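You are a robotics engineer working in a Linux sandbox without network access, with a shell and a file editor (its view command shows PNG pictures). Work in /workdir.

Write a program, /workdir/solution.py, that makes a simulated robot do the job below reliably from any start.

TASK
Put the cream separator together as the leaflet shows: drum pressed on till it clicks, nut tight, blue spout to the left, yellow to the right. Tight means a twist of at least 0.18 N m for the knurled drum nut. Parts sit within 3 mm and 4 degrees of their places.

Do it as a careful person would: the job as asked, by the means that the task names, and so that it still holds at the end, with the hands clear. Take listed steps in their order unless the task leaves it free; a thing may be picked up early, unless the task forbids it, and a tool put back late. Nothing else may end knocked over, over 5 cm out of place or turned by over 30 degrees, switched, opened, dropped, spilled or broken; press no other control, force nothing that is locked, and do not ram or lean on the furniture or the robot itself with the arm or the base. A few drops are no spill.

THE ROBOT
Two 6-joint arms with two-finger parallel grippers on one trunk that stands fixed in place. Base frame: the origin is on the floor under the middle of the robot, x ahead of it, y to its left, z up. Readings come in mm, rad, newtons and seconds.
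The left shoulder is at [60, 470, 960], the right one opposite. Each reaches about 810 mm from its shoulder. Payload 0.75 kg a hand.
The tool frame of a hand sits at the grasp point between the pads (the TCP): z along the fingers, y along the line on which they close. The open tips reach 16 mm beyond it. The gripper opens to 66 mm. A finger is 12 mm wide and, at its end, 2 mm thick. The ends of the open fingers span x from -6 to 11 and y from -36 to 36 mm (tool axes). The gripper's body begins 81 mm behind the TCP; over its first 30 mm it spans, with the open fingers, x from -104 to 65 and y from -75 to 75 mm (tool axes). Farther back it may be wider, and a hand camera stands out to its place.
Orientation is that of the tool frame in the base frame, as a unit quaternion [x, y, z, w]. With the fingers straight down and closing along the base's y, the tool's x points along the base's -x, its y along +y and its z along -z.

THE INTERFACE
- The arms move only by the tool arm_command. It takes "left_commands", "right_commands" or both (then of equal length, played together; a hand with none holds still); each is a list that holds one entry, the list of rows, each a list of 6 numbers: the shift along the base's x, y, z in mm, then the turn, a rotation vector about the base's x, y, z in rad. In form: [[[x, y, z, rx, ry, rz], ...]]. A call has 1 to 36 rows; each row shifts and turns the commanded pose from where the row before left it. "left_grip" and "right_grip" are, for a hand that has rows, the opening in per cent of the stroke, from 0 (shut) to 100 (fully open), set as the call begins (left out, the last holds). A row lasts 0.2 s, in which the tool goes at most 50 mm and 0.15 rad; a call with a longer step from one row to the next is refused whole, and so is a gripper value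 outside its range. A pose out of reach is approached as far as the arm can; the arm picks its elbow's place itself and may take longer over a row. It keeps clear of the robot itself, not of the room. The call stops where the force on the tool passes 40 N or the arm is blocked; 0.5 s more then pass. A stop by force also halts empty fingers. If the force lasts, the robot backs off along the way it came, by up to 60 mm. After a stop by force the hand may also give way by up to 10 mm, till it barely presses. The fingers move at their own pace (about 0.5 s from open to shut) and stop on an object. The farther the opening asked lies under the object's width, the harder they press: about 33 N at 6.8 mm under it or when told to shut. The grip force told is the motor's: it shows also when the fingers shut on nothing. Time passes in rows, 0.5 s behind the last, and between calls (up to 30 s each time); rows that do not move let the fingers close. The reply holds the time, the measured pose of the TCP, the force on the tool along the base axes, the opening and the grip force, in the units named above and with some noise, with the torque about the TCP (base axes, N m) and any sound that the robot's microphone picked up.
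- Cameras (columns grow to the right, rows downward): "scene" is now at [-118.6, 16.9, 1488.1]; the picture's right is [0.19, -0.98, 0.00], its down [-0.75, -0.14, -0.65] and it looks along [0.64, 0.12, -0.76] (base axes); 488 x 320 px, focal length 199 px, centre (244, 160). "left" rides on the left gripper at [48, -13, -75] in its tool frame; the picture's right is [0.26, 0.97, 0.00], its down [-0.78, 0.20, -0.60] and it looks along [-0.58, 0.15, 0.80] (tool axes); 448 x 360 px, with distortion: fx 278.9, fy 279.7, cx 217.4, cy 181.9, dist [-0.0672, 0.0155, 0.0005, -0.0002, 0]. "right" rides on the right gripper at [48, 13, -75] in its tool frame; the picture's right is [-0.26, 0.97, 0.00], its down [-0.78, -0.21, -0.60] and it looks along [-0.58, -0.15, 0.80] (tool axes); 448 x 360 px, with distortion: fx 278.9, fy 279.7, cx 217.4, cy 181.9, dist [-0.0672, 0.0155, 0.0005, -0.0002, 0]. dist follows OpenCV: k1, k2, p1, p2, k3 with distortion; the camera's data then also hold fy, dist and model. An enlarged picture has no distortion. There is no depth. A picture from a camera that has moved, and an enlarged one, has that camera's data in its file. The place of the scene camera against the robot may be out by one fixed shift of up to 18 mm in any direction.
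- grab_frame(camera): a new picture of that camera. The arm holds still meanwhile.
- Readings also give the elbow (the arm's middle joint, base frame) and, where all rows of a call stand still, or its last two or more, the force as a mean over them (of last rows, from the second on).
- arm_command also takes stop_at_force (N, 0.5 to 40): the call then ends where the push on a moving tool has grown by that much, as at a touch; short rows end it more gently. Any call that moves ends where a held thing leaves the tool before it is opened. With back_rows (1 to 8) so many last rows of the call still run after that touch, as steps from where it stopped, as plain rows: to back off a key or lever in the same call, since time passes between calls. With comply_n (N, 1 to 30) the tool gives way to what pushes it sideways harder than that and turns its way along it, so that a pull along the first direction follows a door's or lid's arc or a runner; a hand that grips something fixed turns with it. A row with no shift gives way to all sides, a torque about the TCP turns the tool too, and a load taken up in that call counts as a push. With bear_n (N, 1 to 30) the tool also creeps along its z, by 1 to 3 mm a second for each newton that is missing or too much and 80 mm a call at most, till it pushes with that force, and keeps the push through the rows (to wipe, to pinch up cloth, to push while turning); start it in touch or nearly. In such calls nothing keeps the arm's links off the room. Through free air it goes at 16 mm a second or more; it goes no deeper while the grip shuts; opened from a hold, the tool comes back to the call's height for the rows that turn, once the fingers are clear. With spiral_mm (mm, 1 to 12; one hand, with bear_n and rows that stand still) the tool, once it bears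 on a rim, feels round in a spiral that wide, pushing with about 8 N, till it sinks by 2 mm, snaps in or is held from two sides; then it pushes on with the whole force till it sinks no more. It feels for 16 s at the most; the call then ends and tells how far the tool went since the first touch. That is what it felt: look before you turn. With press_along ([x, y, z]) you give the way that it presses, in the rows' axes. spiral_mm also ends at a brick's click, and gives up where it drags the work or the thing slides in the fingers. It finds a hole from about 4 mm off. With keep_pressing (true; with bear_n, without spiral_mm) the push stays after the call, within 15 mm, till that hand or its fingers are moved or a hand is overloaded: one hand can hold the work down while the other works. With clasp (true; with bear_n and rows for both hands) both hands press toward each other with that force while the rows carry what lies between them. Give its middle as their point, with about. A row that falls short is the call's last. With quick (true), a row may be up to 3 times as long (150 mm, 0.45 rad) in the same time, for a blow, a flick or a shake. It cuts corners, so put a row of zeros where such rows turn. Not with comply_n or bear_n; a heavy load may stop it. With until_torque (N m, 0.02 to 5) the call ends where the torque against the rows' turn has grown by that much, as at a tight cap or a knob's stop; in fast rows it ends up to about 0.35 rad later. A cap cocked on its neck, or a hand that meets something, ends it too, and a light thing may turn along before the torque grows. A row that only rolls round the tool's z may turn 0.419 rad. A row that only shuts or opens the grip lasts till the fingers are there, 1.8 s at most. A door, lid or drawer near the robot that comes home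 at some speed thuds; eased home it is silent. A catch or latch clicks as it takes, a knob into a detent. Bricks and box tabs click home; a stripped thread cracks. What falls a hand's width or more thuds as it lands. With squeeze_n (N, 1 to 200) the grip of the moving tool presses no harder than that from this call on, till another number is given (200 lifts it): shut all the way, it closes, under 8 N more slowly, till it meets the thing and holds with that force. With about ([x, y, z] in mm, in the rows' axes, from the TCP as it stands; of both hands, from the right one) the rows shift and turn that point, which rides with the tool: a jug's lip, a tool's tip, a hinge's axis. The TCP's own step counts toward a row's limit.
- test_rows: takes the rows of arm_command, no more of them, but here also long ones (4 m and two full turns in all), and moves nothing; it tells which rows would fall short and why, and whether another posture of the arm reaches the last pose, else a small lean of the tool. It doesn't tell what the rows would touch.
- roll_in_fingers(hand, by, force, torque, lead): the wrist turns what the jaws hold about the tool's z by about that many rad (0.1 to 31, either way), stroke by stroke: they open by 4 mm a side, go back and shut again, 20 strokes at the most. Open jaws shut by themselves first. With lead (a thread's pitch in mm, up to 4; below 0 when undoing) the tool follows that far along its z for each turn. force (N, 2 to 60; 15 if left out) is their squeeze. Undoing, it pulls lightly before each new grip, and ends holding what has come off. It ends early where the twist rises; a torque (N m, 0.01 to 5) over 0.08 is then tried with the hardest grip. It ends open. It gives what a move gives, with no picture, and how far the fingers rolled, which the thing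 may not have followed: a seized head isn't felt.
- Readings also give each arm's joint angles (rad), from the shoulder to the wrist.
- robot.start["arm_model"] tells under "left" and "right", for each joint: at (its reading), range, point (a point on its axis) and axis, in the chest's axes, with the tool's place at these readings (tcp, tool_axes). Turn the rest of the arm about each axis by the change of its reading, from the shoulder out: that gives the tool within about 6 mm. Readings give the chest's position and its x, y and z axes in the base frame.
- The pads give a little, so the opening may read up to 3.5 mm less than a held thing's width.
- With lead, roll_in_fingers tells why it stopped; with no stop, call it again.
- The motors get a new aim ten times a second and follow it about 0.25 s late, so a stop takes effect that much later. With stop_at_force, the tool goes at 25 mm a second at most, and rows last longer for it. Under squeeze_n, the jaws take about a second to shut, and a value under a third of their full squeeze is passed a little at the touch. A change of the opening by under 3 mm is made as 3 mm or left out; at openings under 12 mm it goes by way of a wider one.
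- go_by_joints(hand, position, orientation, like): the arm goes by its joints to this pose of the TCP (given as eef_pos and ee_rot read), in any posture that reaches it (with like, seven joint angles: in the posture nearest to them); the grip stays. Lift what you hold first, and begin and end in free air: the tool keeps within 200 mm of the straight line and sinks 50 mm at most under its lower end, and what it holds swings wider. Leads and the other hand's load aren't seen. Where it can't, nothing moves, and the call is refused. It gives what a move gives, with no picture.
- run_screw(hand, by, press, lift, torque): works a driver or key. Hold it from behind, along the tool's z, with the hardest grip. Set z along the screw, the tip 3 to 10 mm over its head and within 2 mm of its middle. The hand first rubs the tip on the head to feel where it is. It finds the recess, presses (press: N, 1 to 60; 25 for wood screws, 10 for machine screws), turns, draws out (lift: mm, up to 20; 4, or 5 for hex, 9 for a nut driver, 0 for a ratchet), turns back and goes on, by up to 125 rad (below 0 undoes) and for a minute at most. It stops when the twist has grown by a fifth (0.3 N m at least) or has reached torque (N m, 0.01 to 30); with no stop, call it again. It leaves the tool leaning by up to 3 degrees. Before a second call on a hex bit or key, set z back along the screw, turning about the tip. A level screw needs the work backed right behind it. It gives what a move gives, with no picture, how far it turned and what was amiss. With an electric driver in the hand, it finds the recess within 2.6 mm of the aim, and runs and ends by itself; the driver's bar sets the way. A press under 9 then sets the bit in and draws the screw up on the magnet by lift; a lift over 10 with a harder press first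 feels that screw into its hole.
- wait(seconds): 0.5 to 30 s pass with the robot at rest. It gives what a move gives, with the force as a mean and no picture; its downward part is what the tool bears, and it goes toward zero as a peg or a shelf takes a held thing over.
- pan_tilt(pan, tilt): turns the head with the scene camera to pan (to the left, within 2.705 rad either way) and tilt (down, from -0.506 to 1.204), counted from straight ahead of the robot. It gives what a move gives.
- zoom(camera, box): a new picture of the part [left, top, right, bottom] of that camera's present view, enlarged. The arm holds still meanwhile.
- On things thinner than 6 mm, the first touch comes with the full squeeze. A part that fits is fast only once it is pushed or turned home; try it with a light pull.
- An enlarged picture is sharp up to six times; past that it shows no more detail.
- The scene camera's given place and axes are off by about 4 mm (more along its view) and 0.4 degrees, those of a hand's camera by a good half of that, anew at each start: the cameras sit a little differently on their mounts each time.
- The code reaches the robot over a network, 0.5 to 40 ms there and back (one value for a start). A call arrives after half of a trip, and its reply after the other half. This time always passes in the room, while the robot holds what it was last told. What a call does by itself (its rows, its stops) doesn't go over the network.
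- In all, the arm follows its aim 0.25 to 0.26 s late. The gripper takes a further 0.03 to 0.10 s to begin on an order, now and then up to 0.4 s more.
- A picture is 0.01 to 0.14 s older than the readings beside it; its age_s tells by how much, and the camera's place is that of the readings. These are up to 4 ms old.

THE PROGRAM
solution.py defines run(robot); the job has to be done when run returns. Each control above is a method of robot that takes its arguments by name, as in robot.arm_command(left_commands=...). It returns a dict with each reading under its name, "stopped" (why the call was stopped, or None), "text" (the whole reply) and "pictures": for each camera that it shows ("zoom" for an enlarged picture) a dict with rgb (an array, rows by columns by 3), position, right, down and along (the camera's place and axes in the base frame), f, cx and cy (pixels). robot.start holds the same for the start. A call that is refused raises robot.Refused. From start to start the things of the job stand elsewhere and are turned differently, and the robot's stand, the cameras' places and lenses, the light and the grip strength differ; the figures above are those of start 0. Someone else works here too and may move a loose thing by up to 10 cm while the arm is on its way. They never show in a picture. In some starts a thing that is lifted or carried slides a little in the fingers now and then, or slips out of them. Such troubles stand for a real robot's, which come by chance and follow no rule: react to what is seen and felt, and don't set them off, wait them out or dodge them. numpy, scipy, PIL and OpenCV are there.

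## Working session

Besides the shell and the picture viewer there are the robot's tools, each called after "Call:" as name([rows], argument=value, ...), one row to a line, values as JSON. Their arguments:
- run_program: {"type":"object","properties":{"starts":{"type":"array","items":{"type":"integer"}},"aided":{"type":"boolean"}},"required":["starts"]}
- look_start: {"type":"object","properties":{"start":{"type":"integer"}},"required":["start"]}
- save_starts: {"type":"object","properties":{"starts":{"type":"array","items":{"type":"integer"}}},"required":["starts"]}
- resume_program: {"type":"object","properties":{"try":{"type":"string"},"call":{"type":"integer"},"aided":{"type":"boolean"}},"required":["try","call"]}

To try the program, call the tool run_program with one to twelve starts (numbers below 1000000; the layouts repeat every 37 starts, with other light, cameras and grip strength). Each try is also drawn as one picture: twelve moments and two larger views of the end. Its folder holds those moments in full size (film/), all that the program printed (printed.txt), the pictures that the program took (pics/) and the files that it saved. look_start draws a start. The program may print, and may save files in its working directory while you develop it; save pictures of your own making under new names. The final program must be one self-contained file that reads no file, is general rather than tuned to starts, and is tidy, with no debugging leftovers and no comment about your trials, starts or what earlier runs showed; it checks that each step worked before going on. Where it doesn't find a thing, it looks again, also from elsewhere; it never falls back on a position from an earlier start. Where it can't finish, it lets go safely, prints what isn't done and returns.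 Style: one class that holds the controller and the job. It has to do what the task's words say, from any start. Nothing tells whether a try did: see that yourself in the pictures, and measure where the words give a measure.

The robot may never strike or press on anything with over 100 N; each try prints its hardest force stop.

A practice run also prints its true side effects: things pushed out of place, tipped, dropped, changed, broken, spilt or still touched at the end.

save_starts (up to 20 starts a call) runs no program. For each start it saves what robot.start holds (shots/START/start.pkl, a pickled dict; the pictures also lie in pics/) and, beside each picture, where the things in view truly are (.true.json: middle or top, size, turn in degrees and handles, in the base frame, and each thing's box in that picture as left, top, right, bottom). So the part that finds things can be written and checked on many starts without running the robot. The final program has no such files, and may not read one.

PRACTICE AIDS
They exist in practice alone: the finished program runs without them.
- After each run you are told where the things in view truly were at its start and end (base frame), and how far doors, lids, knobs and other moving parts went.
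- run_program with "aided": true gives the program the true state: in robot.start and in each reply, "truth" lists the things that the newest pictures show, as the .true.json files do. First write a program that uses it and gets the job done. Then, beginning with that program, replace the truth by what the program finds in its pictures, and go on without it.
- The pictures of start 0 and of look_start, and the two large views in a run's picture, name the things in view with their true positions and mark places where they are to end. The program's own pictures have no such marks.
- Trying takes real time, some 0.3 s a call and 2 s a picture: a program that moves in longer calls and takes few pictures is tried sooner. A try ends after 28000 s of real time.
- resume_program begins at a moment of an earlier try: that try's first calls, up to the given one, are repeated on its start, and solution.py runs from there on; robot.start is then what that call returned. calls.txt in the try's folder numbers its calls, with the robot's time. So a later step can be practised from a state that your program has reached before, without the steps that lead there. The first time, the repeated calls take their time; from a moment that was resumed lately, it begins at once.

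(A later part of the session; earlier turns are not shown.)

View /tmp/s0.png

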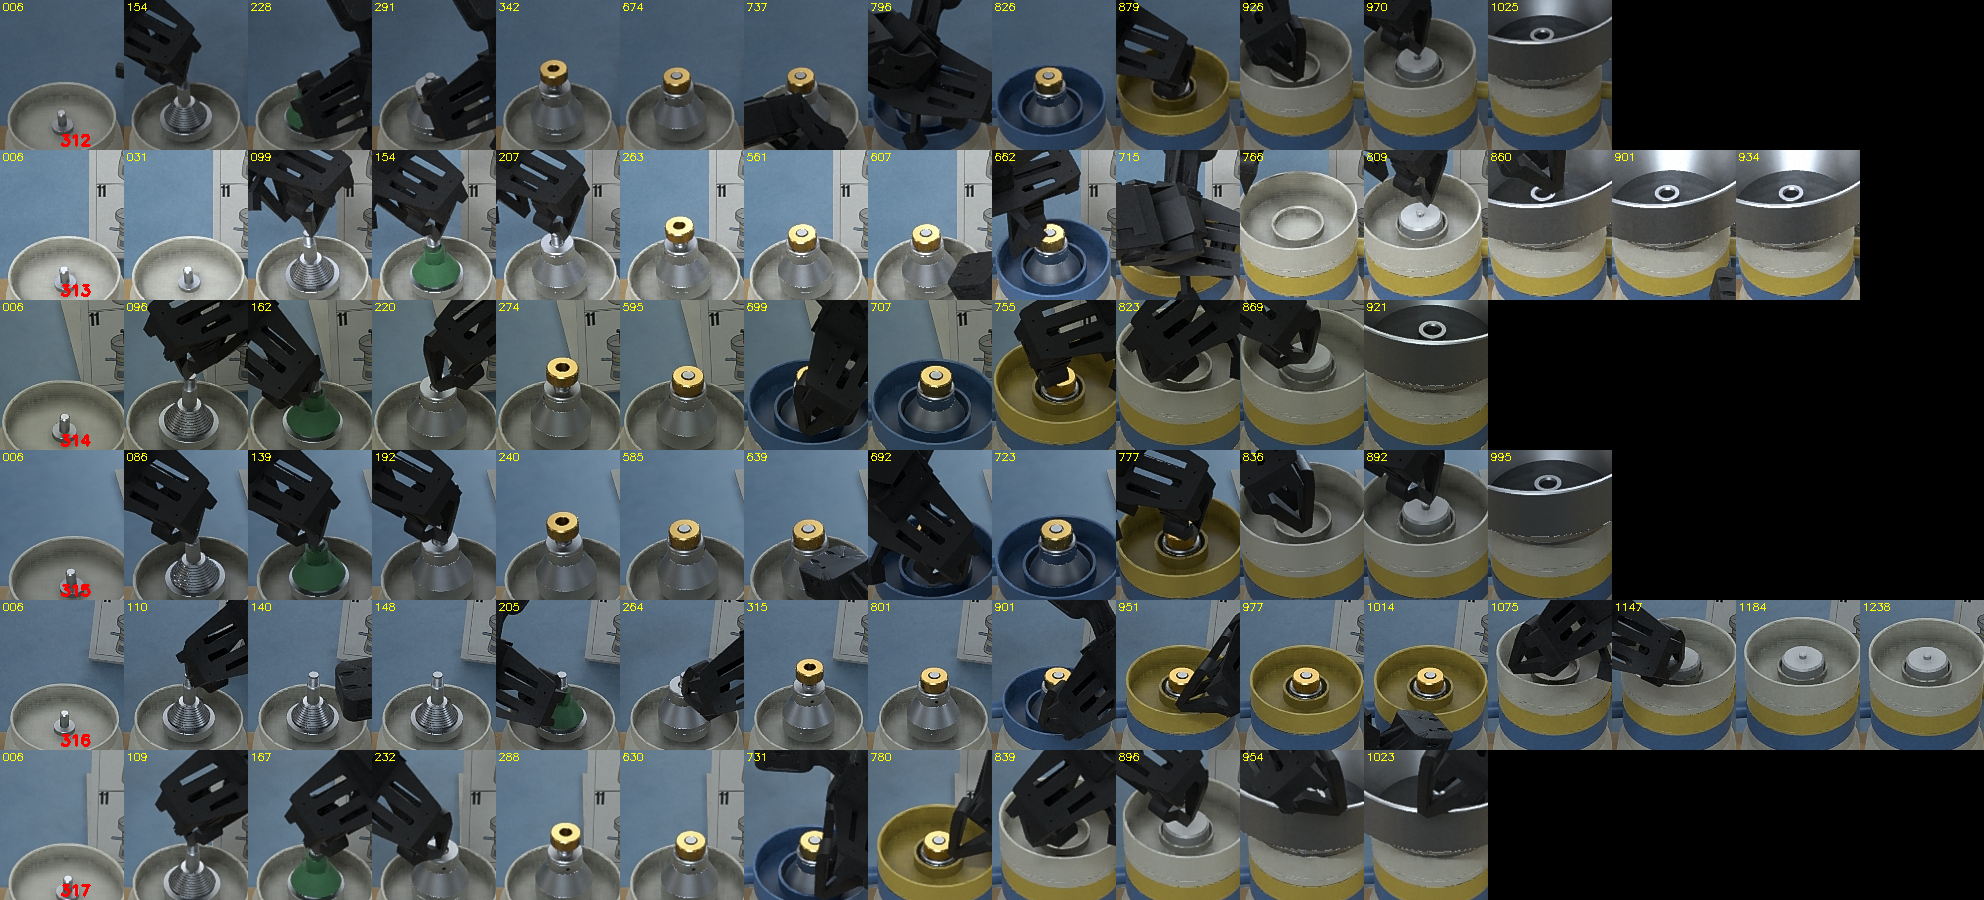

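View /tmp/s1.png

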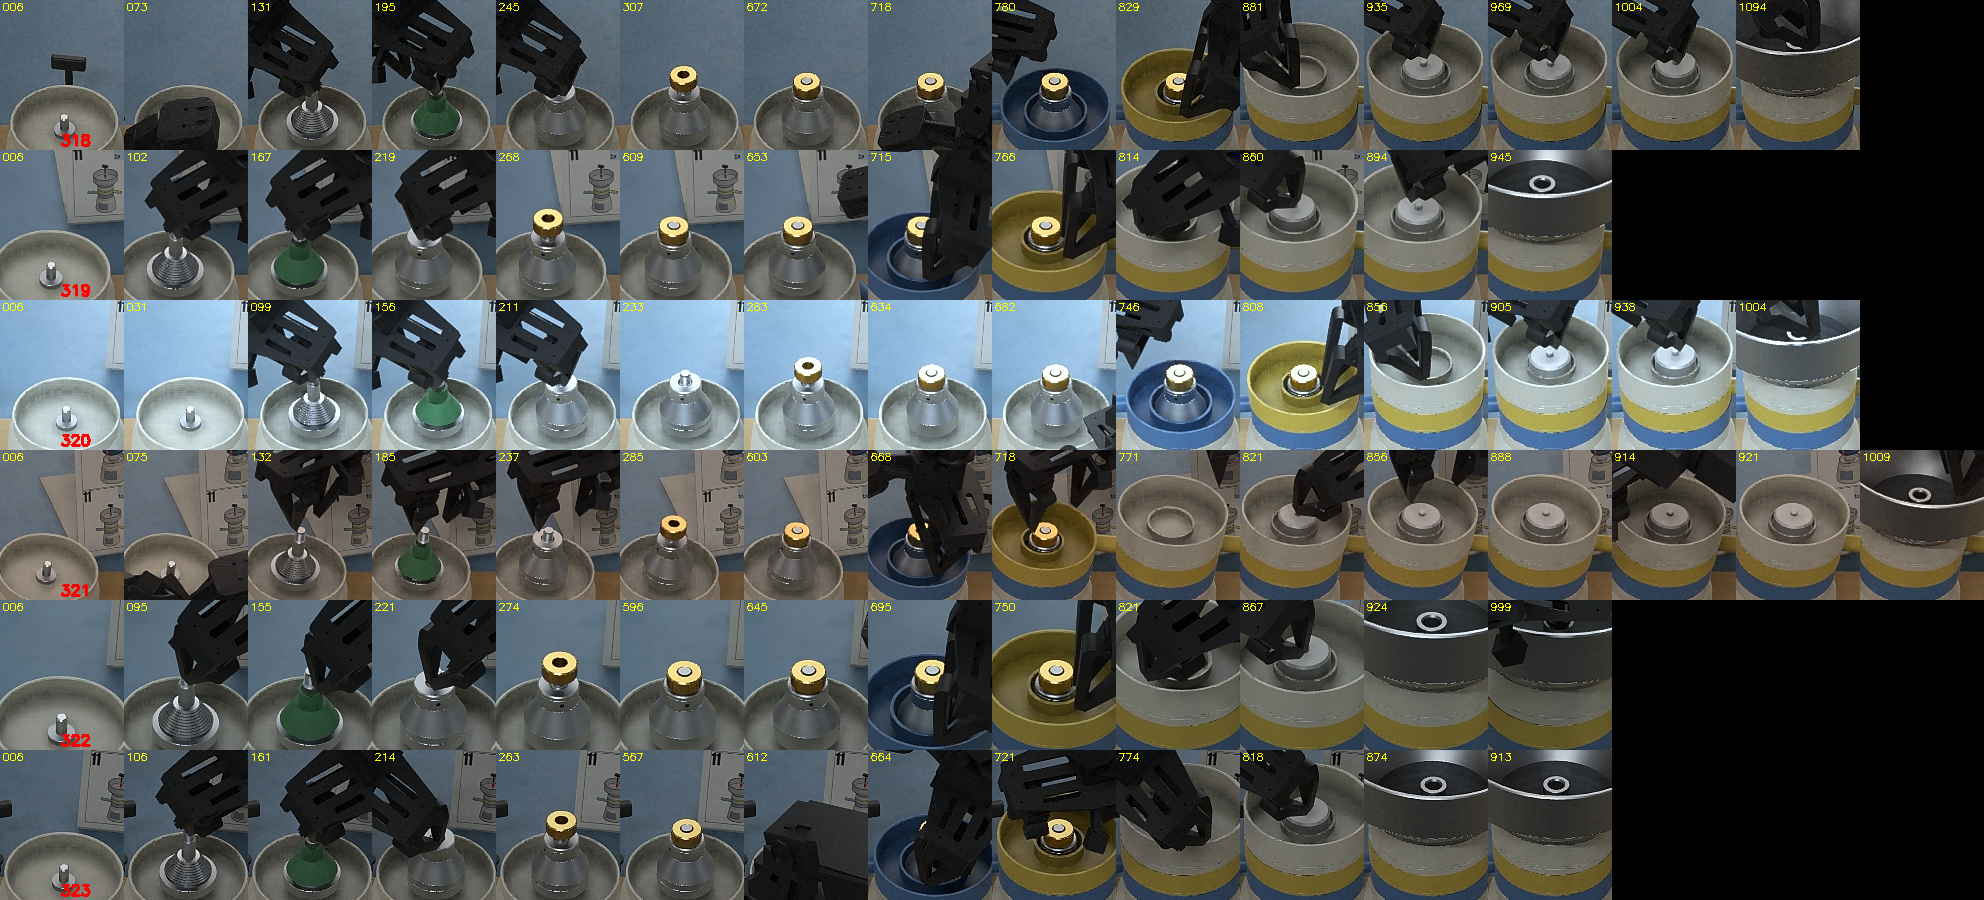

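View /tmp/a.png

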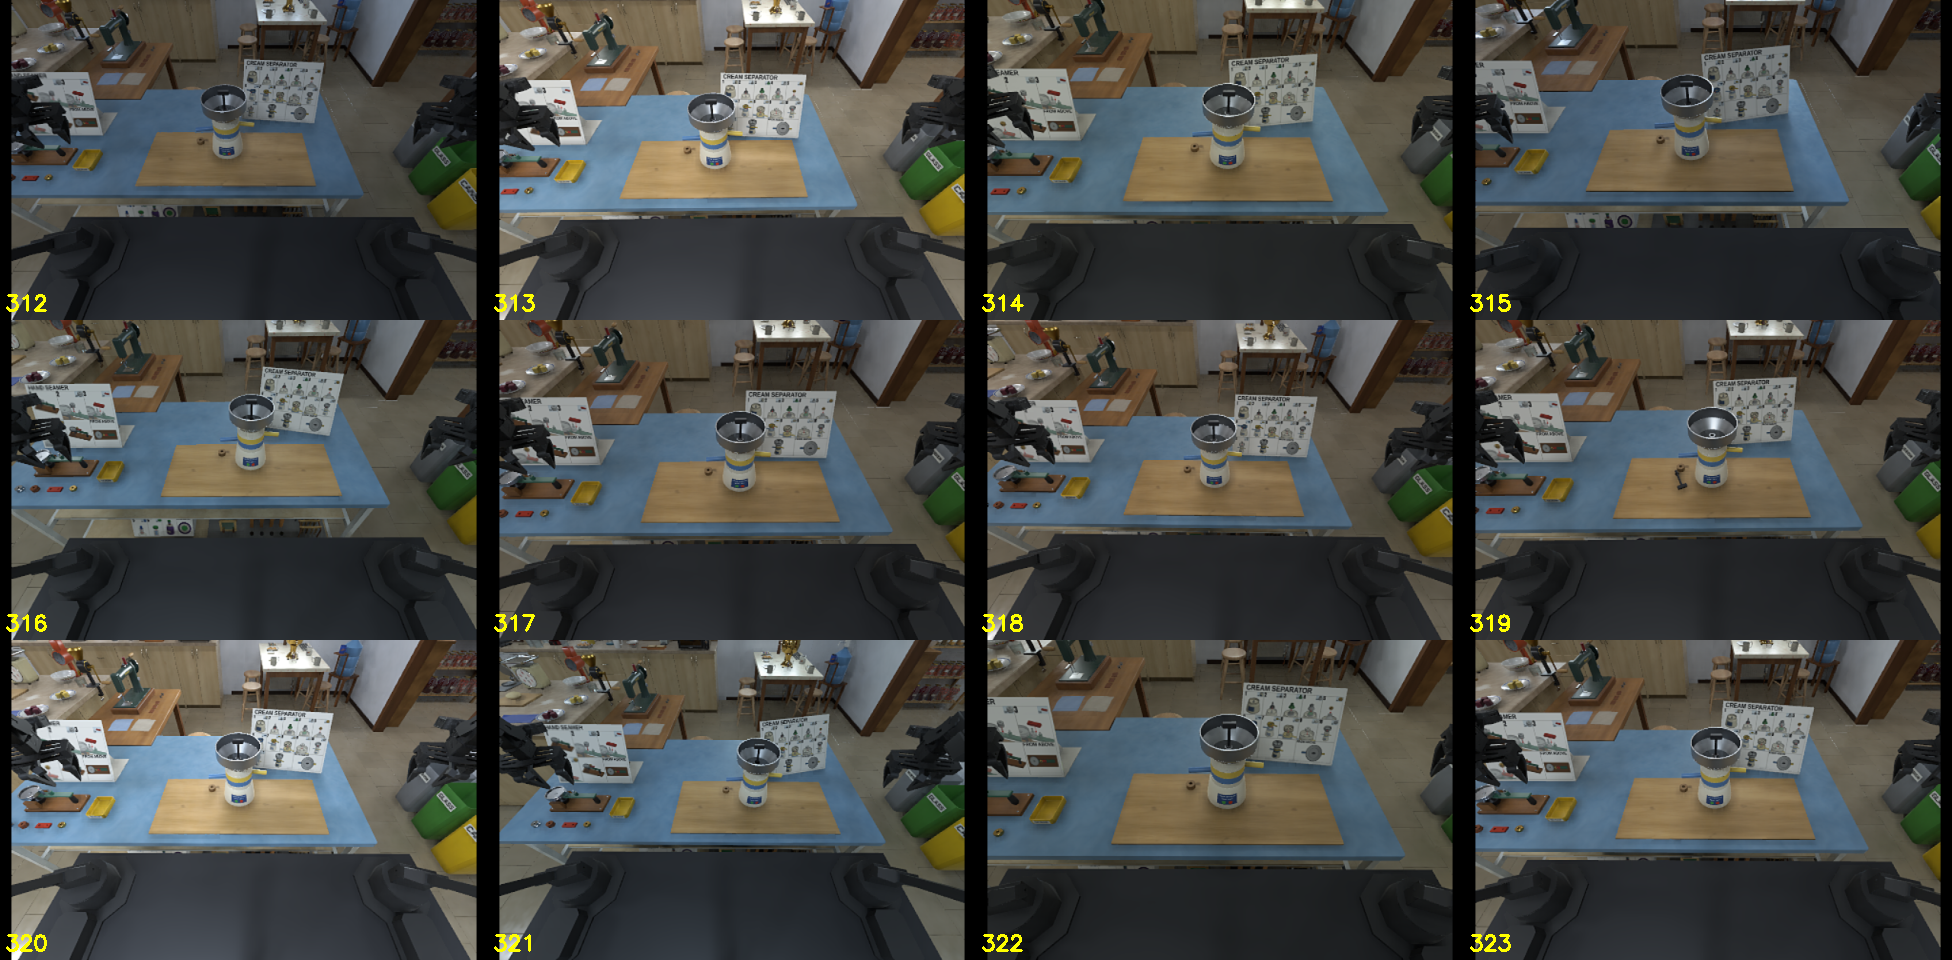

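```bash
cd /workdir && grep -n "    def \|^def \|^class " solution.py | awk -F: '{printf "%s:%s\n",$1,$2}' | sed 's/(.*//' | tr '\n' ';' | fold -w 220; echo; ls; ls runs/052_start319; nproc
```

```text
23:def frame;30:def twist;34:def untwist;38:def about;49:def moved;53:def raised;57:def step_between;62:def stepped;66:def unit;70:def lean;74:def yaw;78:def turned_like;83:def tool_pointing;104:def link_frames;114:def j
oint_angles;129:def joint_torques;136:def weight_torques;142:def bearing;147:def within_range;151:def strain;160:def thinned;166:def lathe;180:def block;194:def box;198:def tube;203:def tray;257:def touches;266:def outli
ne;303:def hides;330:def picture;353:def project;359:def in_picture;364:def trace;373:def agreement;385:def nearest_edges;403:def unhidden;411:def as_obstacles;415:def visible_outline;509:class Stuck;513:def round_grips;
525:def stopper_grips;539:def tube_grips;550:def grips_of;558:def map_cells;563:class Assembler;566:    def __init__;594:    def read;601:    def error;604:    def links;611:    def tool;614:    def solve;621:    def cam
era;627:    def pose;633:    def assume;644:    def count_as_seated;651:    def covered;655:    def forget;661:    def arm_bodies;669:    def obstacles;681:    def sensitivity;690:    def views;692:        def arm;712:  
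  def traced;720:    def search;749:    def refine;773:    def fit;792:    def ground;799:    def resting;806:    def sunk;811:    def colour;823:    def colour_match;829:    def unexplained;843:    def proposals;874:   
 def spout_turn;876:        def scores;889:    def guesses;917:    def askew;923:    def candidates;929:    def find;958:    def command_for;967:    def start_afresh;973:    def send;992:    def learn;998:    def drive;1
019:    def grip;1026:    def line;1033:    def slide;1038:    def settle;1040:        def miss;1051:    def terrain;1064:    def arm_points;1069:    def hand_points;1075:    def clearance;1081:    def route;1090:       
 def exits;1103:        def free;1116:    def travel;1126:    def park;1129:    def park_both;1135:    def seat;1141:    def rest;1145:    def goals;1152:    def stages;1174:    def hover_height;1179:    def way_in;1195:
    def terminal;1205:    def cheapest_way;1210:        def pooled;1213:        def step;1216:        def clear;1242:    def plan;1269:    def snap;1274:    def lens;1279:    def focus;1291:    def overview;1299:    def 
loosen;1302:    def loosen_turn;1308:    def age;1320:    def match;1330:    def look;1356:    def stack_pictures;1369:    def viewpoints;1382:    def watch;1389:        def merit;1399:    def find_motor;1411:    def fin
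d_loose;1423:    def search_seat;1433:    def coverage;1441:    def lookouts;1455:    def search_for;1470:    def astray;1478:    def take_stock;1494:    def calibrate;1504:    def survey;1522:    def motor_heading;1535:
    def tool_for;1539:    def misfit;1547:    def holds;1550:    def way_out;1554:    def withdraw;1562:    def approach;1580:    def take;1595:    def sidestep;1597:        def roofed;1614:    def lift;1625:    def sigh
t;1631:    def check;1635:    def target;1641:    def align;1658:    def bring;1677:    def gap;1681:    def lower;1692:    def press;1708:    def off_axis;1714:    def nested_under;1720:    def shift;1726:    def ease;1
730:    def finish;1743:    def insert;1757:    def entered;1762:    def sits;1767:    def put_back;1778:    def release;1793:    def transfer;1814:    def follow_up;1821:    def put_on;1844:    def free_stopper;1858:   
 def rim_holds;1869:    def strokes;1888:    def bear_down;1893:    def take_positions;1906:    def arc;1911:    def go_round;1917:    def sight_nut;1923:    def thread_left;1926:    def turn_nut;1946:    def try_nut;195
4:    def screw_down;1970:    def straighten_nut;1979:    def tighten;2001:    def inspect;2010:    def readjust;2020:    def put_right;2031:    def report;2037:    def run;2059:def run;
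__pycache__
build.py
bundle.pkl
collect.py
dev.py
e1.py
e2.py
e3.py
e4.py
e45.py
e46.py
e47.py
e48.py
e49.py
e50.py
e51.py
e52.py
e53.py
e54.py
ed.py
ev.sh
fit0.py
fit1.py
fr4.py
full.py
jl.py
kin.py
lg.sh
lib0.py
lint.py
mkfull.py
mont.py
mosaic.py
nutlog.py
off.py
old
pics
runs
sep.py
sf.py
shapes0.py
shots
solution.py
src
start0
t1.py
t10.py
t11.py
t12.py
t13.py
t14.py
t15.py
t16.py
t17.py
t18.py
t19.py
t2.py
t20.py
t21.py
t22.py
t23.py
t24.py
t25.py
t26.py
t27.py
t28.py
t29.py
t3.py
t30.py
t31.py
t32.py
t33.py
t34.py
t35.py
t36.py
t37.py
t38.py
t39.py
t4.py
t40.py
t41.py
t42.py
t43.py
t44.py
t45.py
t46.py
t47.py
t48.py
t49.py
t5.py
t50.py
t51.py
t52.py
t53.py
t54.py
t55.py
t56.py
t57.py
t58.py
t59.py
t6.py
t60.py
t61.py
t62.py
t63.py
t64.py
t65.py
t66.py
t67.py
t68.py
t69.py
t6b.py
t7.py
t70.py
t8.py
t9.py
tab2.py
tq.py
trk.py
v
calls.txt
film
film.png
pics
printed.txt
solution.py
2
```

```bash
cd /workdir && sed -n 425,680p solution.py
```

```text
    found = found[unhidden(moved(pose, found[:, 6:]), camera[:3, 3], obstacles)]
    return found[:, :3], found[:, 3:6]


# ---------------------------------------------------------------- the job

# The parts in the leaflet's order, each with the height of its foot over the motor's when it is on.
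SEATS = {"drum": 106.5, "cone": 122.0, "cover": 118.0, "nut": 162.0, "blue spout": 112.0, "yellow spout": 138.0,
         "chamber": 164.0, "float": 180.0, "bowl": 200.0, "stopper": 208.2}
GUIDES = {"cone": "drum", "cover": "drum", "nut": "drum", "yellow spout": "blue spout", "chamber": "yellow spout",
          "float": "chamber", "bowl": "chamber", "stopper": "bowl"}     # what centres a part, if not the motor
HEADINGS = {"blue spout": PI, "yellow spout": 0.0, "stopper": PI / 2}
# How far over its seat a part first meets a close fit.
GATES = {"drum": 18, "cone": 24, "cover": 16, "nut": 3, "blue spout": 14, "yellow spout": 7, "chamber": 7,
         "float": 4, "bowl": 6, "stopper": 18}
# Where round parts are held: distance of the place from the axis, its width, the opening for it,
# the height of the fingers' lowest point and of the place's top, and what speaks against it.
HOLDS = {"drum": [(0, 13.8, 34, 37, 55.7, 0)], "cone": [(0, 21.6, 40, 22.5, 34, 0)],
         "cover": [(0, 34.6, 53, 30.5, 43, 0)], "nut": [(0, 28.8, 46, 2.5, 11, 0)],
         "blue spout": [(58.5, 3, 22, 15, 32, 0)],
         "yellow spout": [(0, 50.2, 65, 13, 22.2, 0), (58.5, 3, 24, 15, 32, 0.5)],
         "chamber": [(58.6, 3, 26, 22, 42.3, 0)],
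         "float": [(0, 43.2, 57, 10, 16, 0), (0, 8, 22, 20.2, 23.1, 6)], "bowl": [(90, 3.8, 30, 57, 83.5, 0)]}
WALL_BEARING = ((0, 0.5, 0.8), (-4.5, 2.4, -1.0))      # by the tool's tilt, how far ahead of the TCP a wall is gripped
TIGHT_FITS = {"drum": 2.5, "stopper": 15.0}     # parts that have to be pressed home, from how far over their seats
FLOAT_DROP = 4.0                        # the float falls that far, so that no fingertip jams beside it in its well
THREAD, PITCH = 10.7, 1.75              # how far the nut is screwed down, in all and with each turn
TIGHT = 0.21                            # N m
LIGHT_GRIP, FIRM_GRIP = 8, 200          # limits for the squeeze, N
HOLD_DOWN = 22.0                        # N
RIM_PLACE = (-42, 0, 118.1)             # midway between where the open fingers lie on the motor's rim
LABEL_WIDTH = 1.05                      # the angle that the label spans on the motor
SQUEEZES = {"cone": 4}                  # N, for parts that give in a hard grip
BY_SIZE = ("bowl", "yellow spout", "blue spout", "chamber", "drum", "cover", "cone", "float", "nut", "stopper")
SPOUTS = ("blue spout", "yellow spout")
WIDE = (*SPOUTS, "chamber", "bowl")
STACK = list(SEATS)[4:]                 # the parts that sit loosely on each other
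LYING = [about(0, 1.63), about(0, 1.41) @ about(2, PI / 2)]      # the stopper, its handle flat or on end
TIPPED = {"drum": [1.96], "cone": [1.99], "cover": [1.88], "nut": [PI / 2], "float": [PI / 2]}
PROPPED = (0.25, 0.5)                   # how a part may lean when it has fallen on another one
ASKEW = (0.35, 0.7)                     # and when it has caught on its seat
DIRECT = 11.0                           # the cost up to which a part goes to its seat in one move
FIT = (2.2, 2.0, 2.8, 2.5)              # what a seated part may be off: mm sideways and upward, lean and turn
# How far from the axis a part may be set down, if not 2 mm: some can't be corrected by themselves later.
OFF_AXIS = {"float": 1.4, "bowl": 1.4, "stopper": 3.0}
TURNS = about(2, np.radians(np.arange(0, 360, 10)))
PARKED = {hand: np.array([0.25 * side, -0.55, 1.95, 0, 1.6, 0]) for hand, side in SIDE.items()}
# Ways out of a narrow place: how far up, and how far back toward the shoulder.
EXITS = ((0, 0), (25, 0), (50, 0), (50, 40), (90, 0), (90, 50), (90, 110), (140, 0), (140, 70), (140, 150), (200, 0),
         (200, 100), (200, 200), (270, 120), (30, 100))
# Where things are looked for: the motor in the base frame, the others from the board's middle.
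MOTOR_ZONE = np.array([(380.0, -300), (720, 300)])
PARTS_ZONE = np.array([(-215.0, -530), (310, 530)])
LEAFLET_ZONE = np.array([(220.0, -500), (440, 200)])
SEARCH_TARGETS = ((190, 0), (190, 170), (190, -170), (0, 280), (0, -280), (-100, 0))
SEARCH_HEIGHT = 230.0                   # of a hand's camera, for the fingers to pass over a part that isn't found yet
MAP_CORNER, MAP_CELL, MAP_SHAPE = np.array([0.0, -900.0]), 2.0, (520, 900)

SCENE_ERROR = (12, 12, 12, 0.008, 0.008, 0.008)
ARM_ERRORS = {"joints": (0.025, 0.025, 0.025, 0.06, 0.06, 0.06), "base": (15, 15, 12, 0.01, 0.01, 0.01),
              "mount": (2.5, 2.5, 2.5, 0.004, 0.004, 0.004), "slack": (0.6, 0.6, 0.6, 0.003, 0.003, 0.003)}
# Log colours against the board's: brightness, red over blue, green over both.
COLOURS = {"motor": (0.32, -0.42, -0.05), "drum": (-0.24, -0.46, -0.06), "cone": (-0.48, -0.55, 0.31),
           "cover": (-0.2, -0.4, -0.06), "nut": (-0.22, 0.41, 0.13), "blue spout": (-0.33, -1.11, -0.07),
           "yellow spout": (-0.24, 0.41, 0.24), "chamber": (0.23, -0.41, -0.04), "float": (0.44, -0.5, -0.07),
           "bowl": (-0.12, -0.55, -0.07), "stopper": (-0.68, -0.48, -0.06), "leaflet": (0.2, -0.5, -0.06)}
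MATCHED, WELL_MATCHED = 0.4, 0.55       # share of an outline that lies on edges
# How far a part may have shifted and turned unseen: at rest, and in the hand (tool axes).
RESTING = (0.5, 0.5, 0.2, 0.004, 0.004, 0.004)
NUDGED = (6.0, 6.0, 2.0, 0.03, 0.03, 0.08)
MISJUDGED = (6.0, 6.0, 6.0, 0.03, 0.03, 0.08)
RELEASED = (1.0, 1.0, 2.5, 0.02, 0.02, 0.0)
GRIPPED = (2.0, 0.4, 2.0, 0.015, 0.04, 0.015)
HELD = (0.3, 0.1, 0.3, 0.003, 0.01, 0.003)
SLIPPED = (4.0, 0.5, 4.0, 0.04, 0.15, 0.04)
SLID = (12.0, 0.5, 12.0, 0.04, 0.3, 0.04)
UNSTEADY = (5.0, 5.0, 4.0, 0.15, 0.15, 0.1)
SCREWED = (0.1, 0.1, 0.6, 0.003, 0.003, 0.0)
SUNK = (0.0, 0.0, 2.0, 0.0, 0.0, 0.0)   # the nut, on its thread
CREPT = (0.3, 0.3, 0.0, 0.0, 0.0, 0.0)  # the motor, on the board
PUSHED = (3.0, 3.0, 0.0, 0.0, 0.0, 0.0)
SHEAR = 0.5                             # a part of the stack, on the one under it


class Stuck(Exception):
    """The job can't go on."""


def round_grips(name):
    for radius, width, opening, floor, top, cost in HOLDS[name]:
        for tilt in np.radians(np.arange(0, 70 if radius else 115, 7.5)):
            pad = moved(tool_pointing(0, tilt), PAD)
            touching = pad[pad[:, 2] < pad[:, 2].min() + top - floor]
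            middle = np.interp(tilt, *WALL_BEARING) if radius else touching[:, 0].mean()
            for side in {radius, -radius}:
                tools = TURNS @ frame((-middle, side, floor - pad[:, 2].min())) @ tool_pointing(0, tilt)
                yield Record(tools=tools, ready=tools, width=width, opening=opening, wall=radius, slewed=False,
                             cost=cost + 1.5 * tilt ** 2)


def stopper_grips():
    """Across the handle, along it, or by the stem. From a slewed hand the stopper turns into the grip."""
    places = [((0, 0, 96), 12, 36 + 0.4 * abs(slew), 0, slew, abs(slew) / 5) for slew in range(-48, 49, 8)]
    places += [((-14, 0, 96), 12, 26 + 0.2 * abs(slew), 0, slew, 3 + abs(slew) / 5) for slew in range(-48, 49, 6)]
    places += [((0, 0, 96), 44, 64, 90 + turn, 0, 0.5 + abs(turn) / 6) for turn in (0, -14, 14)]
    places += [((0, 0, height), 9, 26, turn, 0, 3) for height in (70, 52, 34) for turn in range(0, 180, 15)]
    for (place, width, opening, turn, slew, cost), depth in itertools.product(places, (8, 3.5)):
        for tilt in np.radians(np.arange(0, 100, 5) if place[2] > 90 else np.arange(45, 136, 7.5)):
            tools, ready = (about(2, np.radians([turn, turn + 180])) @ frame(place) @ tool_pointing(heading, tilt)
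                            @ frame((-3.5, 0, depth - 16)) for heading in (0, np.radians(slew)))
            yield Record(tools=tools, ready=ready, width=width, opening=opening, wall=0, slewed=slew != 0,
                         cost=cost + 0.5 * tilt ** 2 + (depth < 8))


def tube_grips(name):
    """Across the end of a spout's tube, to turn it where it sits."""
    body = SHAPES[name][1]
    end = moved(body.place, (body.profile[-1, 1] - 9) * UP)
    for tilt, roll in itertools.product(np.radians(np.arange(20, 80, 10)), np.radians(np.arange(-45, 46, 15))):
        tools = frame(end, (0, roll, 0)) @ tool_pointing(PI / 2, tilt) @ TURNS[::18] @ frame((-3, 0, -4))
        yield Record(tools=tools, ready=tools, width=18.6, opening=38, wall=0, slewed=False,
                     cost=(tilt - 1) ** 2 + 3 * roll ** 2)


@functools.lru_cache(maxsize=None)
def grips_of(name, covered=False):
    """The kinds of grip on a part: tool poses in its axes at several turns, ready to shut and when shut."""
    if covered and name in SPOUTS:
        return list(tube_grips(name))
    return [kind for kind in (stopper_grips() if name == "stopper" else round_grips(name))
            if kind.wall or not touches("left", kind.tools[0], kind.width + 6, DENSE[name])]


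def map_cells(points):
    cells = ((points[:, :2] - MAP_CORNER) / MAP_CELL).astype(int).clip(0, np.subtract(MAP_SHAPE, 1))
    return cells[:, 0], cells[:, 1]


class Assembler:
    """The controller and the job."""

    def __init__(self, robot):
        self.robot = robot
        self.random = np.random.default_rng(0)
        keys = ["scene", *itertools.product(SIDE, ARM_ERRORS), *SHAPES]
        self.slot = {key: slice(6 * i, 6 * i + 6) for i, key in enumerate(keys)}
        self.state = np.zeros(6 * len(keys))
        self.cov = np.diag(np.r_[SCENE_ERROR, np.tile(np.ravel(list(ARM_ERRORS.values())), 2),
                                 np.zeros(6 * len(SHAPES))] ** 2)
        self.anchor = {}        # part -> (frame that its error counts in, its pose in that frame)
        self.held = {}          # part -> hand
        self.seated = []        # parts that ride with the motor
        self.facing = 0.0       # how far the separator's left and right are turned from the robot's
        self.handled = set()    # parts that may have fallen over
        self.move = None        # the move during which a hand grips something
        self.clicks = 0
        self.nut_twist = 0.0    # what was last felt at the nut, beyond the arm's friction
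        self.read(robot.start)
        self.looked_from = dict(self.q)
        self.plain = {}         # camera -> (a plain picture, the camera's place on what carries it)
        for hand in SIDE:
            pic = picture(hand, robot.start["pictures"][hand])
            self.plain[hand] = pic, inv(self.reading[hand]) @ pic.given
        self.aim = {}           # hand -> the pose last commanded
        self.trim = {}          # hand -> the step that is added to its commands
        self.start_afresh(SIDE)

    # ------------------------------------------------------------ what is believed

    def read(self, reply):
        self.now = reply
        self.clicks += any(sound in str(reply.get("heard")) for sound in ("snap", "click"))
        self.reading = {hand: frame(reply[hand + "_eef_pos"],
                                    Rotation.from_quat(reply[hand + "_ee_rot"]).as_rotvec()) for hand in SIDE}
        self.q = {hand: joint_angles(inv(frame(SHOULDERS[hand])) @ self.reading[hand]) for hand in SIDE}

    def error(self, key, state=None):
        return (self.state if state is None else state)[self.slot[key]]

    def links(self, hand, q=None, state=None):
        """The true poses of an arm's links at the given joint readings."""
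        base = frame(SHOULDERS[hand]) @ twist(self.error((hand, "base"), state))
        links = [base @ link for link in link_frames(
            (self.q[hand] if q is None else q) + self.error((hand, "joints"), state))]
        return links[:5] + [links[5] @ twist(self.error((hand, "slack"), state))]

    def tool(self, hand, state=None):
        return self.links(hand, state=state)[5]

    def solve(self, hand, tools):
        """The joint readings at which the tool truly has the given poses."""
        base = frame(SHOULDERS[hand]) @ twist(self.error((hand, "base")))
        q = joint_angles(inv(base) @ tools @ inv(twist(self.error((hand, "slack")))))
        q[..., 2] = np.where(q[..., 2] < ELBOW_BEND + 0.1, 0, q[..., 2])
        return q - self.error((hand, "joints"))

    def camera(self, pic, state=None):
        if pic.camera == "scene":
            return pic.given @ twist(self.error("scene", state))
        return (self.tool(pic.camera, state) @ inv(self.reading[pic.camera]) @ pic.given
                @ twist(self.error((pic.camera, "mount"), state)))

    def pose(self, name, state=None):
        pivot, rest = self.anchor[name]
        carrier = (self.tool(self.held[name], state) if name in self.held
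                   else self.pose("motor", state) if name in self.seated else np.eye(4))
        return carrier @ pivot @ twist(self.error(name, state)) @ rest

    def assume(self, name, pose, spread, hand=None):
        """Begins a new belief about a part: resting, or riding with a hand (spread in tool axes)."""
        self.forget(name)
        if hand:
            self.held[name] = hand
            self.anchor[name] = np.eye(4), inv(self.tool(hand)) @ pose
        else:
            pivot = frame(moved(pose, SHAPES[name][0].centre))
            self.anchor[name] = pivot, inv(pivot) @ pose
        self.cov[self.slot[name], self.slot[name]] = np.diag(np.square(spread))

    def count_as_seated(self, name, pose=None):
        pose = inv(self.pose("motor")) @ (self.pose(name) if pose is None else pose)
        if name in WIDE:
            pose = frame((*pose[:2, 3], SEATS[name]), (0, 0, yaw(pose)))
        self.assume(name, pose, RESTING)
        self.seated.append(name)

    def covered(self, name):
        """Whether another part has been set on this one."""
        return any(GUIDES.get(other) == name for other in self.seated)

    def forget(self, name):
        self.seated = [other for other in self.seated if other != name]
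        self.held.pop(name, None)
        self.anchor.pop(name, None)
        self.state[self.slot[name]] = self.cov[self.slot[name]] = self.cov[:, self.slot[name]] = 0

    def arm_bodies(self, hand, q=None, width=None):
        """The bodies of an arm with their poses, the two fingers first."""
        links = self.links(hand, q)
        half = (self.now[hand + "_gripper_width"] if width is None else width) / 2
        fingers = [(FINGER, links[5] @ np.diag([1, side, 1, 1]) @ frame((0, half, 0))) for side in (1, -1)]
        return (fingers + [(body, links[5]) for body in PALM + [CAMERA_CASE[hand]]]
                + [(ARM_LINK, links[1]), (ARM_LINK, links[2])])

    def obstacles(self, pic, state=None):
        """Everything that may hide something from a picture's camera."""
        found = [entry for name in self.anchor if name != "board"
                 for entry in as_obstacles(SHAPES[name], self.pose(name, state))]
        for hand in SIDE:
            shift = np.eye(4) if state is None else self.tool(hand, state) @ inv(self.tool(hand))
            bodies = self.arm_bodies(hand)[:2 if hand == pic.camera else None]
            found += [(body, inv(shift @ pose), 2.5 if body is FINGER else 5.0) for body, pose in bodies]
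        return found

    # ------------------------------------------------------------ fitting shapes to pictures
```

```bash
cd /workdir && sed -n 1048,1268p solution.py
```

```text
    # ------------------------------------------------------------ keeping clear

    def terrain(self, hand=None, without=None, extra=()):
        """Height maps of all that stands in a hand's way, with a narrow and a wide margin."""
        spots = MAP_CORNER + MAP_CELL * (np.indices(MAP_SHAPE).transpose(1, 2, 0) + 0.5)
        heights = np.where(spots[..., 0] < TRUNK_FRONT, TRUNK_TOP, self.ground(spots)).astype(np.float32)
        clouds = [moved(self.pose(name), SKINS[name]) for name in self.anchor
                  if name not in (without, "board") and self.held.get(name, "") != hand]
        if hand:
            clouds += self.arm_points(OTHER[hand])
        points = np.vstack(clouds + list(extra))
        np.maximum.at(heights, map_cells(points), points[:, 2].astype(np.float32))
        return Record(narrow=cv2.dilate(heights, np.ones((3, 3))) + 1.0,
                      wide=cv2.dilate(heights, cv2.getStructuringElement(cv2.MORPH_ELLIPSE, (15, 15))) + 12.0)

    def arm_points(self, hand, q=None):
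        """Clouds of points that lie round an arm."""
        return [moved(pose, body.skin) + shift for body, pose in self.arm_bodies(hand, q)
                for shift in ((8, 8, 8), (8, -8, 8), (-8, 8, 8), (-8, -8, 8))]

    def hand_points(self, hand, width):
        """Points on a hand in tool axes, with the part that it holds."""
        finger = FINGER.skin + (0, width / 2, 0)
        palm = [body.skin + 3 * unit(body.skin - body.centre) for body in PALM + [CAMERA_CASE[hand]]]
        return np.vstack([finger, finger * (1, -1, 1)] + palm)

    def clearance(self, hand, q, points, heights):
        """How far the given points of the tool and the forearm stay above a height map."""
        links = self.links(hand, q)
        points = np.vstack([moved(links[5], points), moved(links[2], ARM_LINK.skin)])
        return (points[:, 2] - heights[map_cells(points)]).min()

    def route(self, hand, goal, opening):
        """A clear path to the joint angles: straight, or by way of raised ends."""
        if abs(goal - self.q[hand]).max() < 0.02:
            return [goal]
        terrain = self.terrain(hand)
        points = np.vstack([self.hand_points(hand, opening)] + [
            moved(inv(self.tool(hand)) @ self.pose(name), SPARSE[name]) for name in self.held
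            if self.held[name] == hand])

        def exits(q):
            tool = self.links(hand, q)[5]
            homeward = unit(np.r_[SHOULDERS[hand][:2] - tool[:2, 3], 0])
            floor = min(0, self.clearance(hand, q, points, terrain.narrow)) - 0.5
            for rise, back in EXITS:
                for aside in (0, 25, -25, 70, -70):
                    path = self.line(hand, tool, frame(rise * UP + back * homeward + aside * np.cross(UP, homeward))
                                     @ tool)
                    if (path is not None and self.clearance(hand, path[-1], points, terrain.wide) > 0
                            and all(self.clearance(hand, p, points, terrain.narrow) > floor for p in path)):
                        yield rise + back + 4 * abs(aside), path
                        break

        def free(a, b):
            return all(self.clearance(hand, q, points, terrain.wide) > 0
                       for q in np.linspace(a, b, int((abs(b - a) @ (60, 50, 35, 20, 20, 12))) + 2))

        pairs = sorted(itertools.product(exits(self.q[hand]), exits(goal)), key=lambda pair: pair[0][0] + pair[1][0])
        here, there = (np.r_[q[0], PARKED[hand][1:]] for q in (self.q[hand], goal))
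        for detour in ([], [there], [PARKED[hand]], [here, there]):
            for (_, out), (_, back) in pairs:
                stops = [out[-1], *detour, back[-1]]
                if all(free(a, b) for a, b in zip(stops, stops[1:])):
                    return out + detour + back[::-1] + [goal]
        return None

    def travel(self, hand, goal, opening=None):
        """Takes a hand to the joint angles through free air; an empty one changes its opening there."""
        width = self.now[hand + "_gripper_width"]
        path = self.route(hand, goal, width if opening is None else opening)
        if path is None:
            return False
        if opening is not None and abs(opening - width) > 2:
            self.grip(hand, opening, relax=False)
        return self.drive(hand, path)

    def park(self, hand):
        return abs(self.q[hand] - PARKED[hand]).max() < 0.1 or self.travel(hand, PARKED[hand])

    def park_both(self):
        for hand in SIDE:
            self.park(hand)

    # ------------------------------------------------------------ planning

    def seat(self, name):
        """A part's place: on the axis of the part which takes it or, within its play, halfway to the motor's."""
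        guide = GUIDES[name] if GUIDES.get(name) in self.seated else "motor"
        middle = (self.pose(guide if name in (*TIGHT_FITS, "float") else "motor") + self.pose(guide))[:2, 3] / 2
        return frame((*middle, self.pose("motor")[2, 3] + SEATS[name]), (0, 0, HEADINGS.get(name, 0) + self.facing))

    def rest(self, name):
        """Where a part comes to rest when it is set on: the nut stays at the top of its thread."""
        return raised(self.seat(name), THREAD * (name == "nut"))

    def goals(self, name):
        """The poses in which a part may be set on the separator, with what speaks against each."""
        seat = self.rest(name)
        if name == "stopper":
            return [(seat @ turn, 0 if i % 18 == 0 else 20) for i, turn in enumerate(TURNS)]
        return [(raised(seat, FLOAT_DROP * (name == "float")), 0)]

    def stages(self, name, terrain):
        """Poses on free parts of the board where a part can be put down to be taken anew."""
        attitudes = TURNS[:1] if name in ROUND else TURNS[::3]
        if name == "stopper":
            attitudes = [*TURNS[:18:2], *(attitudes @ LYING[0])]
        elif lean(self.pose(name)) > 0.8:
            attitudes = [*attitudes, *(TURNS[::3] @ frame(turn=untwist(self.pose(name))[3:]))]
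        board, found = self.pose("board")[:3, 3], []
        for x, y in itertools.product(np.arange(-140, 70, 25), np.arange(-330, 331, 30)):
            for attitude in attitudes:
                shift = board + (x, y, -moved(attitude, DENSE[name])[:, 2].min())
                points = moved(attitude, SPARSE[name][:400]) + shift
                foot = points[points[:, 2] < board[2] + 3]
                if ((abs(foot - board)[:, :2] < BOARD_HALF + (15 if name in WIDE else -8)).all()
                        and terrain.wide[map_cells(points)].max() < board[2] + 13):
                    found.append(frame(shift) @ attitude)
        found.sort(key=lambda pose: pose[0, 3] + 0.4 * abs(pose[1, 3]))
        toppled = name == "stopper" and lean(self.pose(name)) > 0.8
        return [(found[i], 8.0 if toppled and lean(found[i]) < 0.8 else 4.0)
                for i in self.random.permutation(min(len(found), 800))[:150]]

    @staticmethod
    def hover_height(name, pose, terrain):
        """How far a part has to rise from a pose to be free of what is under it or reaches through it."""
        points = moved(pose, np.vstack([SPARSE[name], SHAPES[name][0].centre]))
        return max(terrain.narrow[map_cells(points)].max() - points[:, 2].min(), 5) + 9

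    def way_in(self, hand, tool, kind, terrain, part):
        """The pose from which the open hand can come straight to a grip on a part's points, if there is one."""
        points = self.hand_points(hand, kind.opening)
        there = moved(tool, points)
        if (there[:, 2] < terrain.narrow[map_cells(there)]).any() or touches(hand, tool, kind.opening, part):
            return None
        for upward in (0, 0.6, 3):
            away = unit(upward * UP - tool[:3, 2])
            poses = [frame(way * away) @ tool for way in range(9, 46, 9)]
            path = self.line(hand, tool, poses[-1])
            if (path is not None and within_range(path[-1])
                    and all(self.clearance(hand, q, points, terrain.narrow) > 0 for q in path)
                    and not any(touches(hand, pose, kind.opening, part) for pose in poses)):
                return poses[-1]
        return None

    def terminal(self, name, pose, cost, terrain, picking=False):
        """A pose of a part at one end of a move, with what speaks against each hand, kind of grip and turn there."""
        kinds = grips_of(name, self.covered(name))
        tools = pose @ np.array([kind.ready if picking else kind.tools for kind in kinds])
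        rises = (0, 0 if self.covered(name) else self.hover_height(name, pose, terrain))
        costs = np.array([sum(strain(self.solve(hand, raised(tools, rise))) for rise in rises) for hand in SIDE])
        costs += np.array([[np.inf if kind.slewed and pose[2, 2] < 0.9 else kind.cost] for kind in kinds])
        return Record(pose=pose, kinds=kinds, tools=tools, terrain=terrain, tried=set(),
                      costs=np.where(tools[..., 2, 2] > -0.05, np.inf, costs / 2 + cost))

    def cheapest_way(self, name, layers):
        """The cheapest clear way of a part by one end out of each layer, if there is one.

        Gives its cost and, for picking up and putting down in turn, the end and the grip: hand, kind and turn.
        """
        def pooled(costs):
            return costs.min(-1, keepdims=True) if name in ROUND else costs

        def step(end, grip):
            return end, ((*grip[:2], end.costs[grip[:2]].argmin()) if name in ROUND else grip)

        def clear(end, grip):
            if grip not in end.tried:
                end.tried.add(grip)
                if self.way_in(list(SIDE)[grip[0]], end.tools[grip[1:]], end.kinds[grip[1]], end.terrain,
                               moved(end.pose, DENSE[name])) is None:
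                    end.costs[grip] = np.inf
            return end.costs[grip] < np.inf

        for _ in range(4000):
            onward = [pooled(np.array([end.costs for end in layers[-1]]))]
            for ends in layers[-2:0:-1]:
                costs = pooled(np.array([end.costs for end in ends]))
                onward.insert(0, costs + (costs + onward[0].min(0)).min((1, 2, 3), keepdims=True))
            end, steps = layers[0][0], []
            cost = (pooled(end.costs) + onward[0].min(0)).min()
            if cost == np.inf:
                break
            for ends, costs in zip(layers[1:], onward):
                grip = np.unravel_index((pooled(end.costs) + costs.min(0)).argmin(), costs.shape[1:])
                steps.append(step(end, grip))
                end = ends[costs[(slice(None), *grip)].argmin()]
                steps.append(step(end, grip))
            if all(clear(*step) for step in steps):
                return cost, steps
        return np.inf, []

    def plan(self, name, limit, before=(), after=(), whim=0.0, failed=()):
        """A part's next move: straight to the separator if that costs under a limit, else the cheapest way.

        Points that are to be kept clear of may be given for the time before it is taken, and after.
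        A whim adds chance to the costs, and a hand costs more for each time that it is listed as having failed,
        so that a move isn't tried in the same way again and again.
        """
        later = self.terrain(without=name, extra=after)
        start = self.terminal(name, self.pose(name), 0, self.terrain(without=name, extra=before), True)
        start.costs += whim * self.random.random(start.costs.shape[:2] + (1,))
        start.costs += [[[2.5 * failed.count(hand)]] for hand in SIDE]
        goals = [self.terminal(name, *goal, later) for goal in self.goals(name)]
        cost, steps = self.cheapest_way(name, [[start], goals]) if limit else (np.inf, [])
        stages = [self.terminal(name, *stage, later) for stage in self.stages(name, later)] if cost > limit else []
        for count in (1, 2):
            if stages and (count == 1 or not steps):
                cost, steps = min((cost, steps), self.cheapest_way(name, [[start], *[stages] * count, goals]),
                                  key=lambda way: way[0])
        if not steps:
            return None
        (_, (hand, kind, turn)), (end, (_, _, end_turn)) = steps[:2]
        hold, final = start.kinds[kind].tools[turn], len(steps) == 2
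        return Record(name=name, hand=list(SIDE)[hand], kind=start.kinds[kind], start=start.pose, hold=hold,
                      tool=start.kinds[kind].ready[turn], final=final, cost=cost, watched=final or name == "stopper",
                      goal=end.tools[kind, end_turn] @ inv(hold))
    # ------------------------------------------------------------ looking
```

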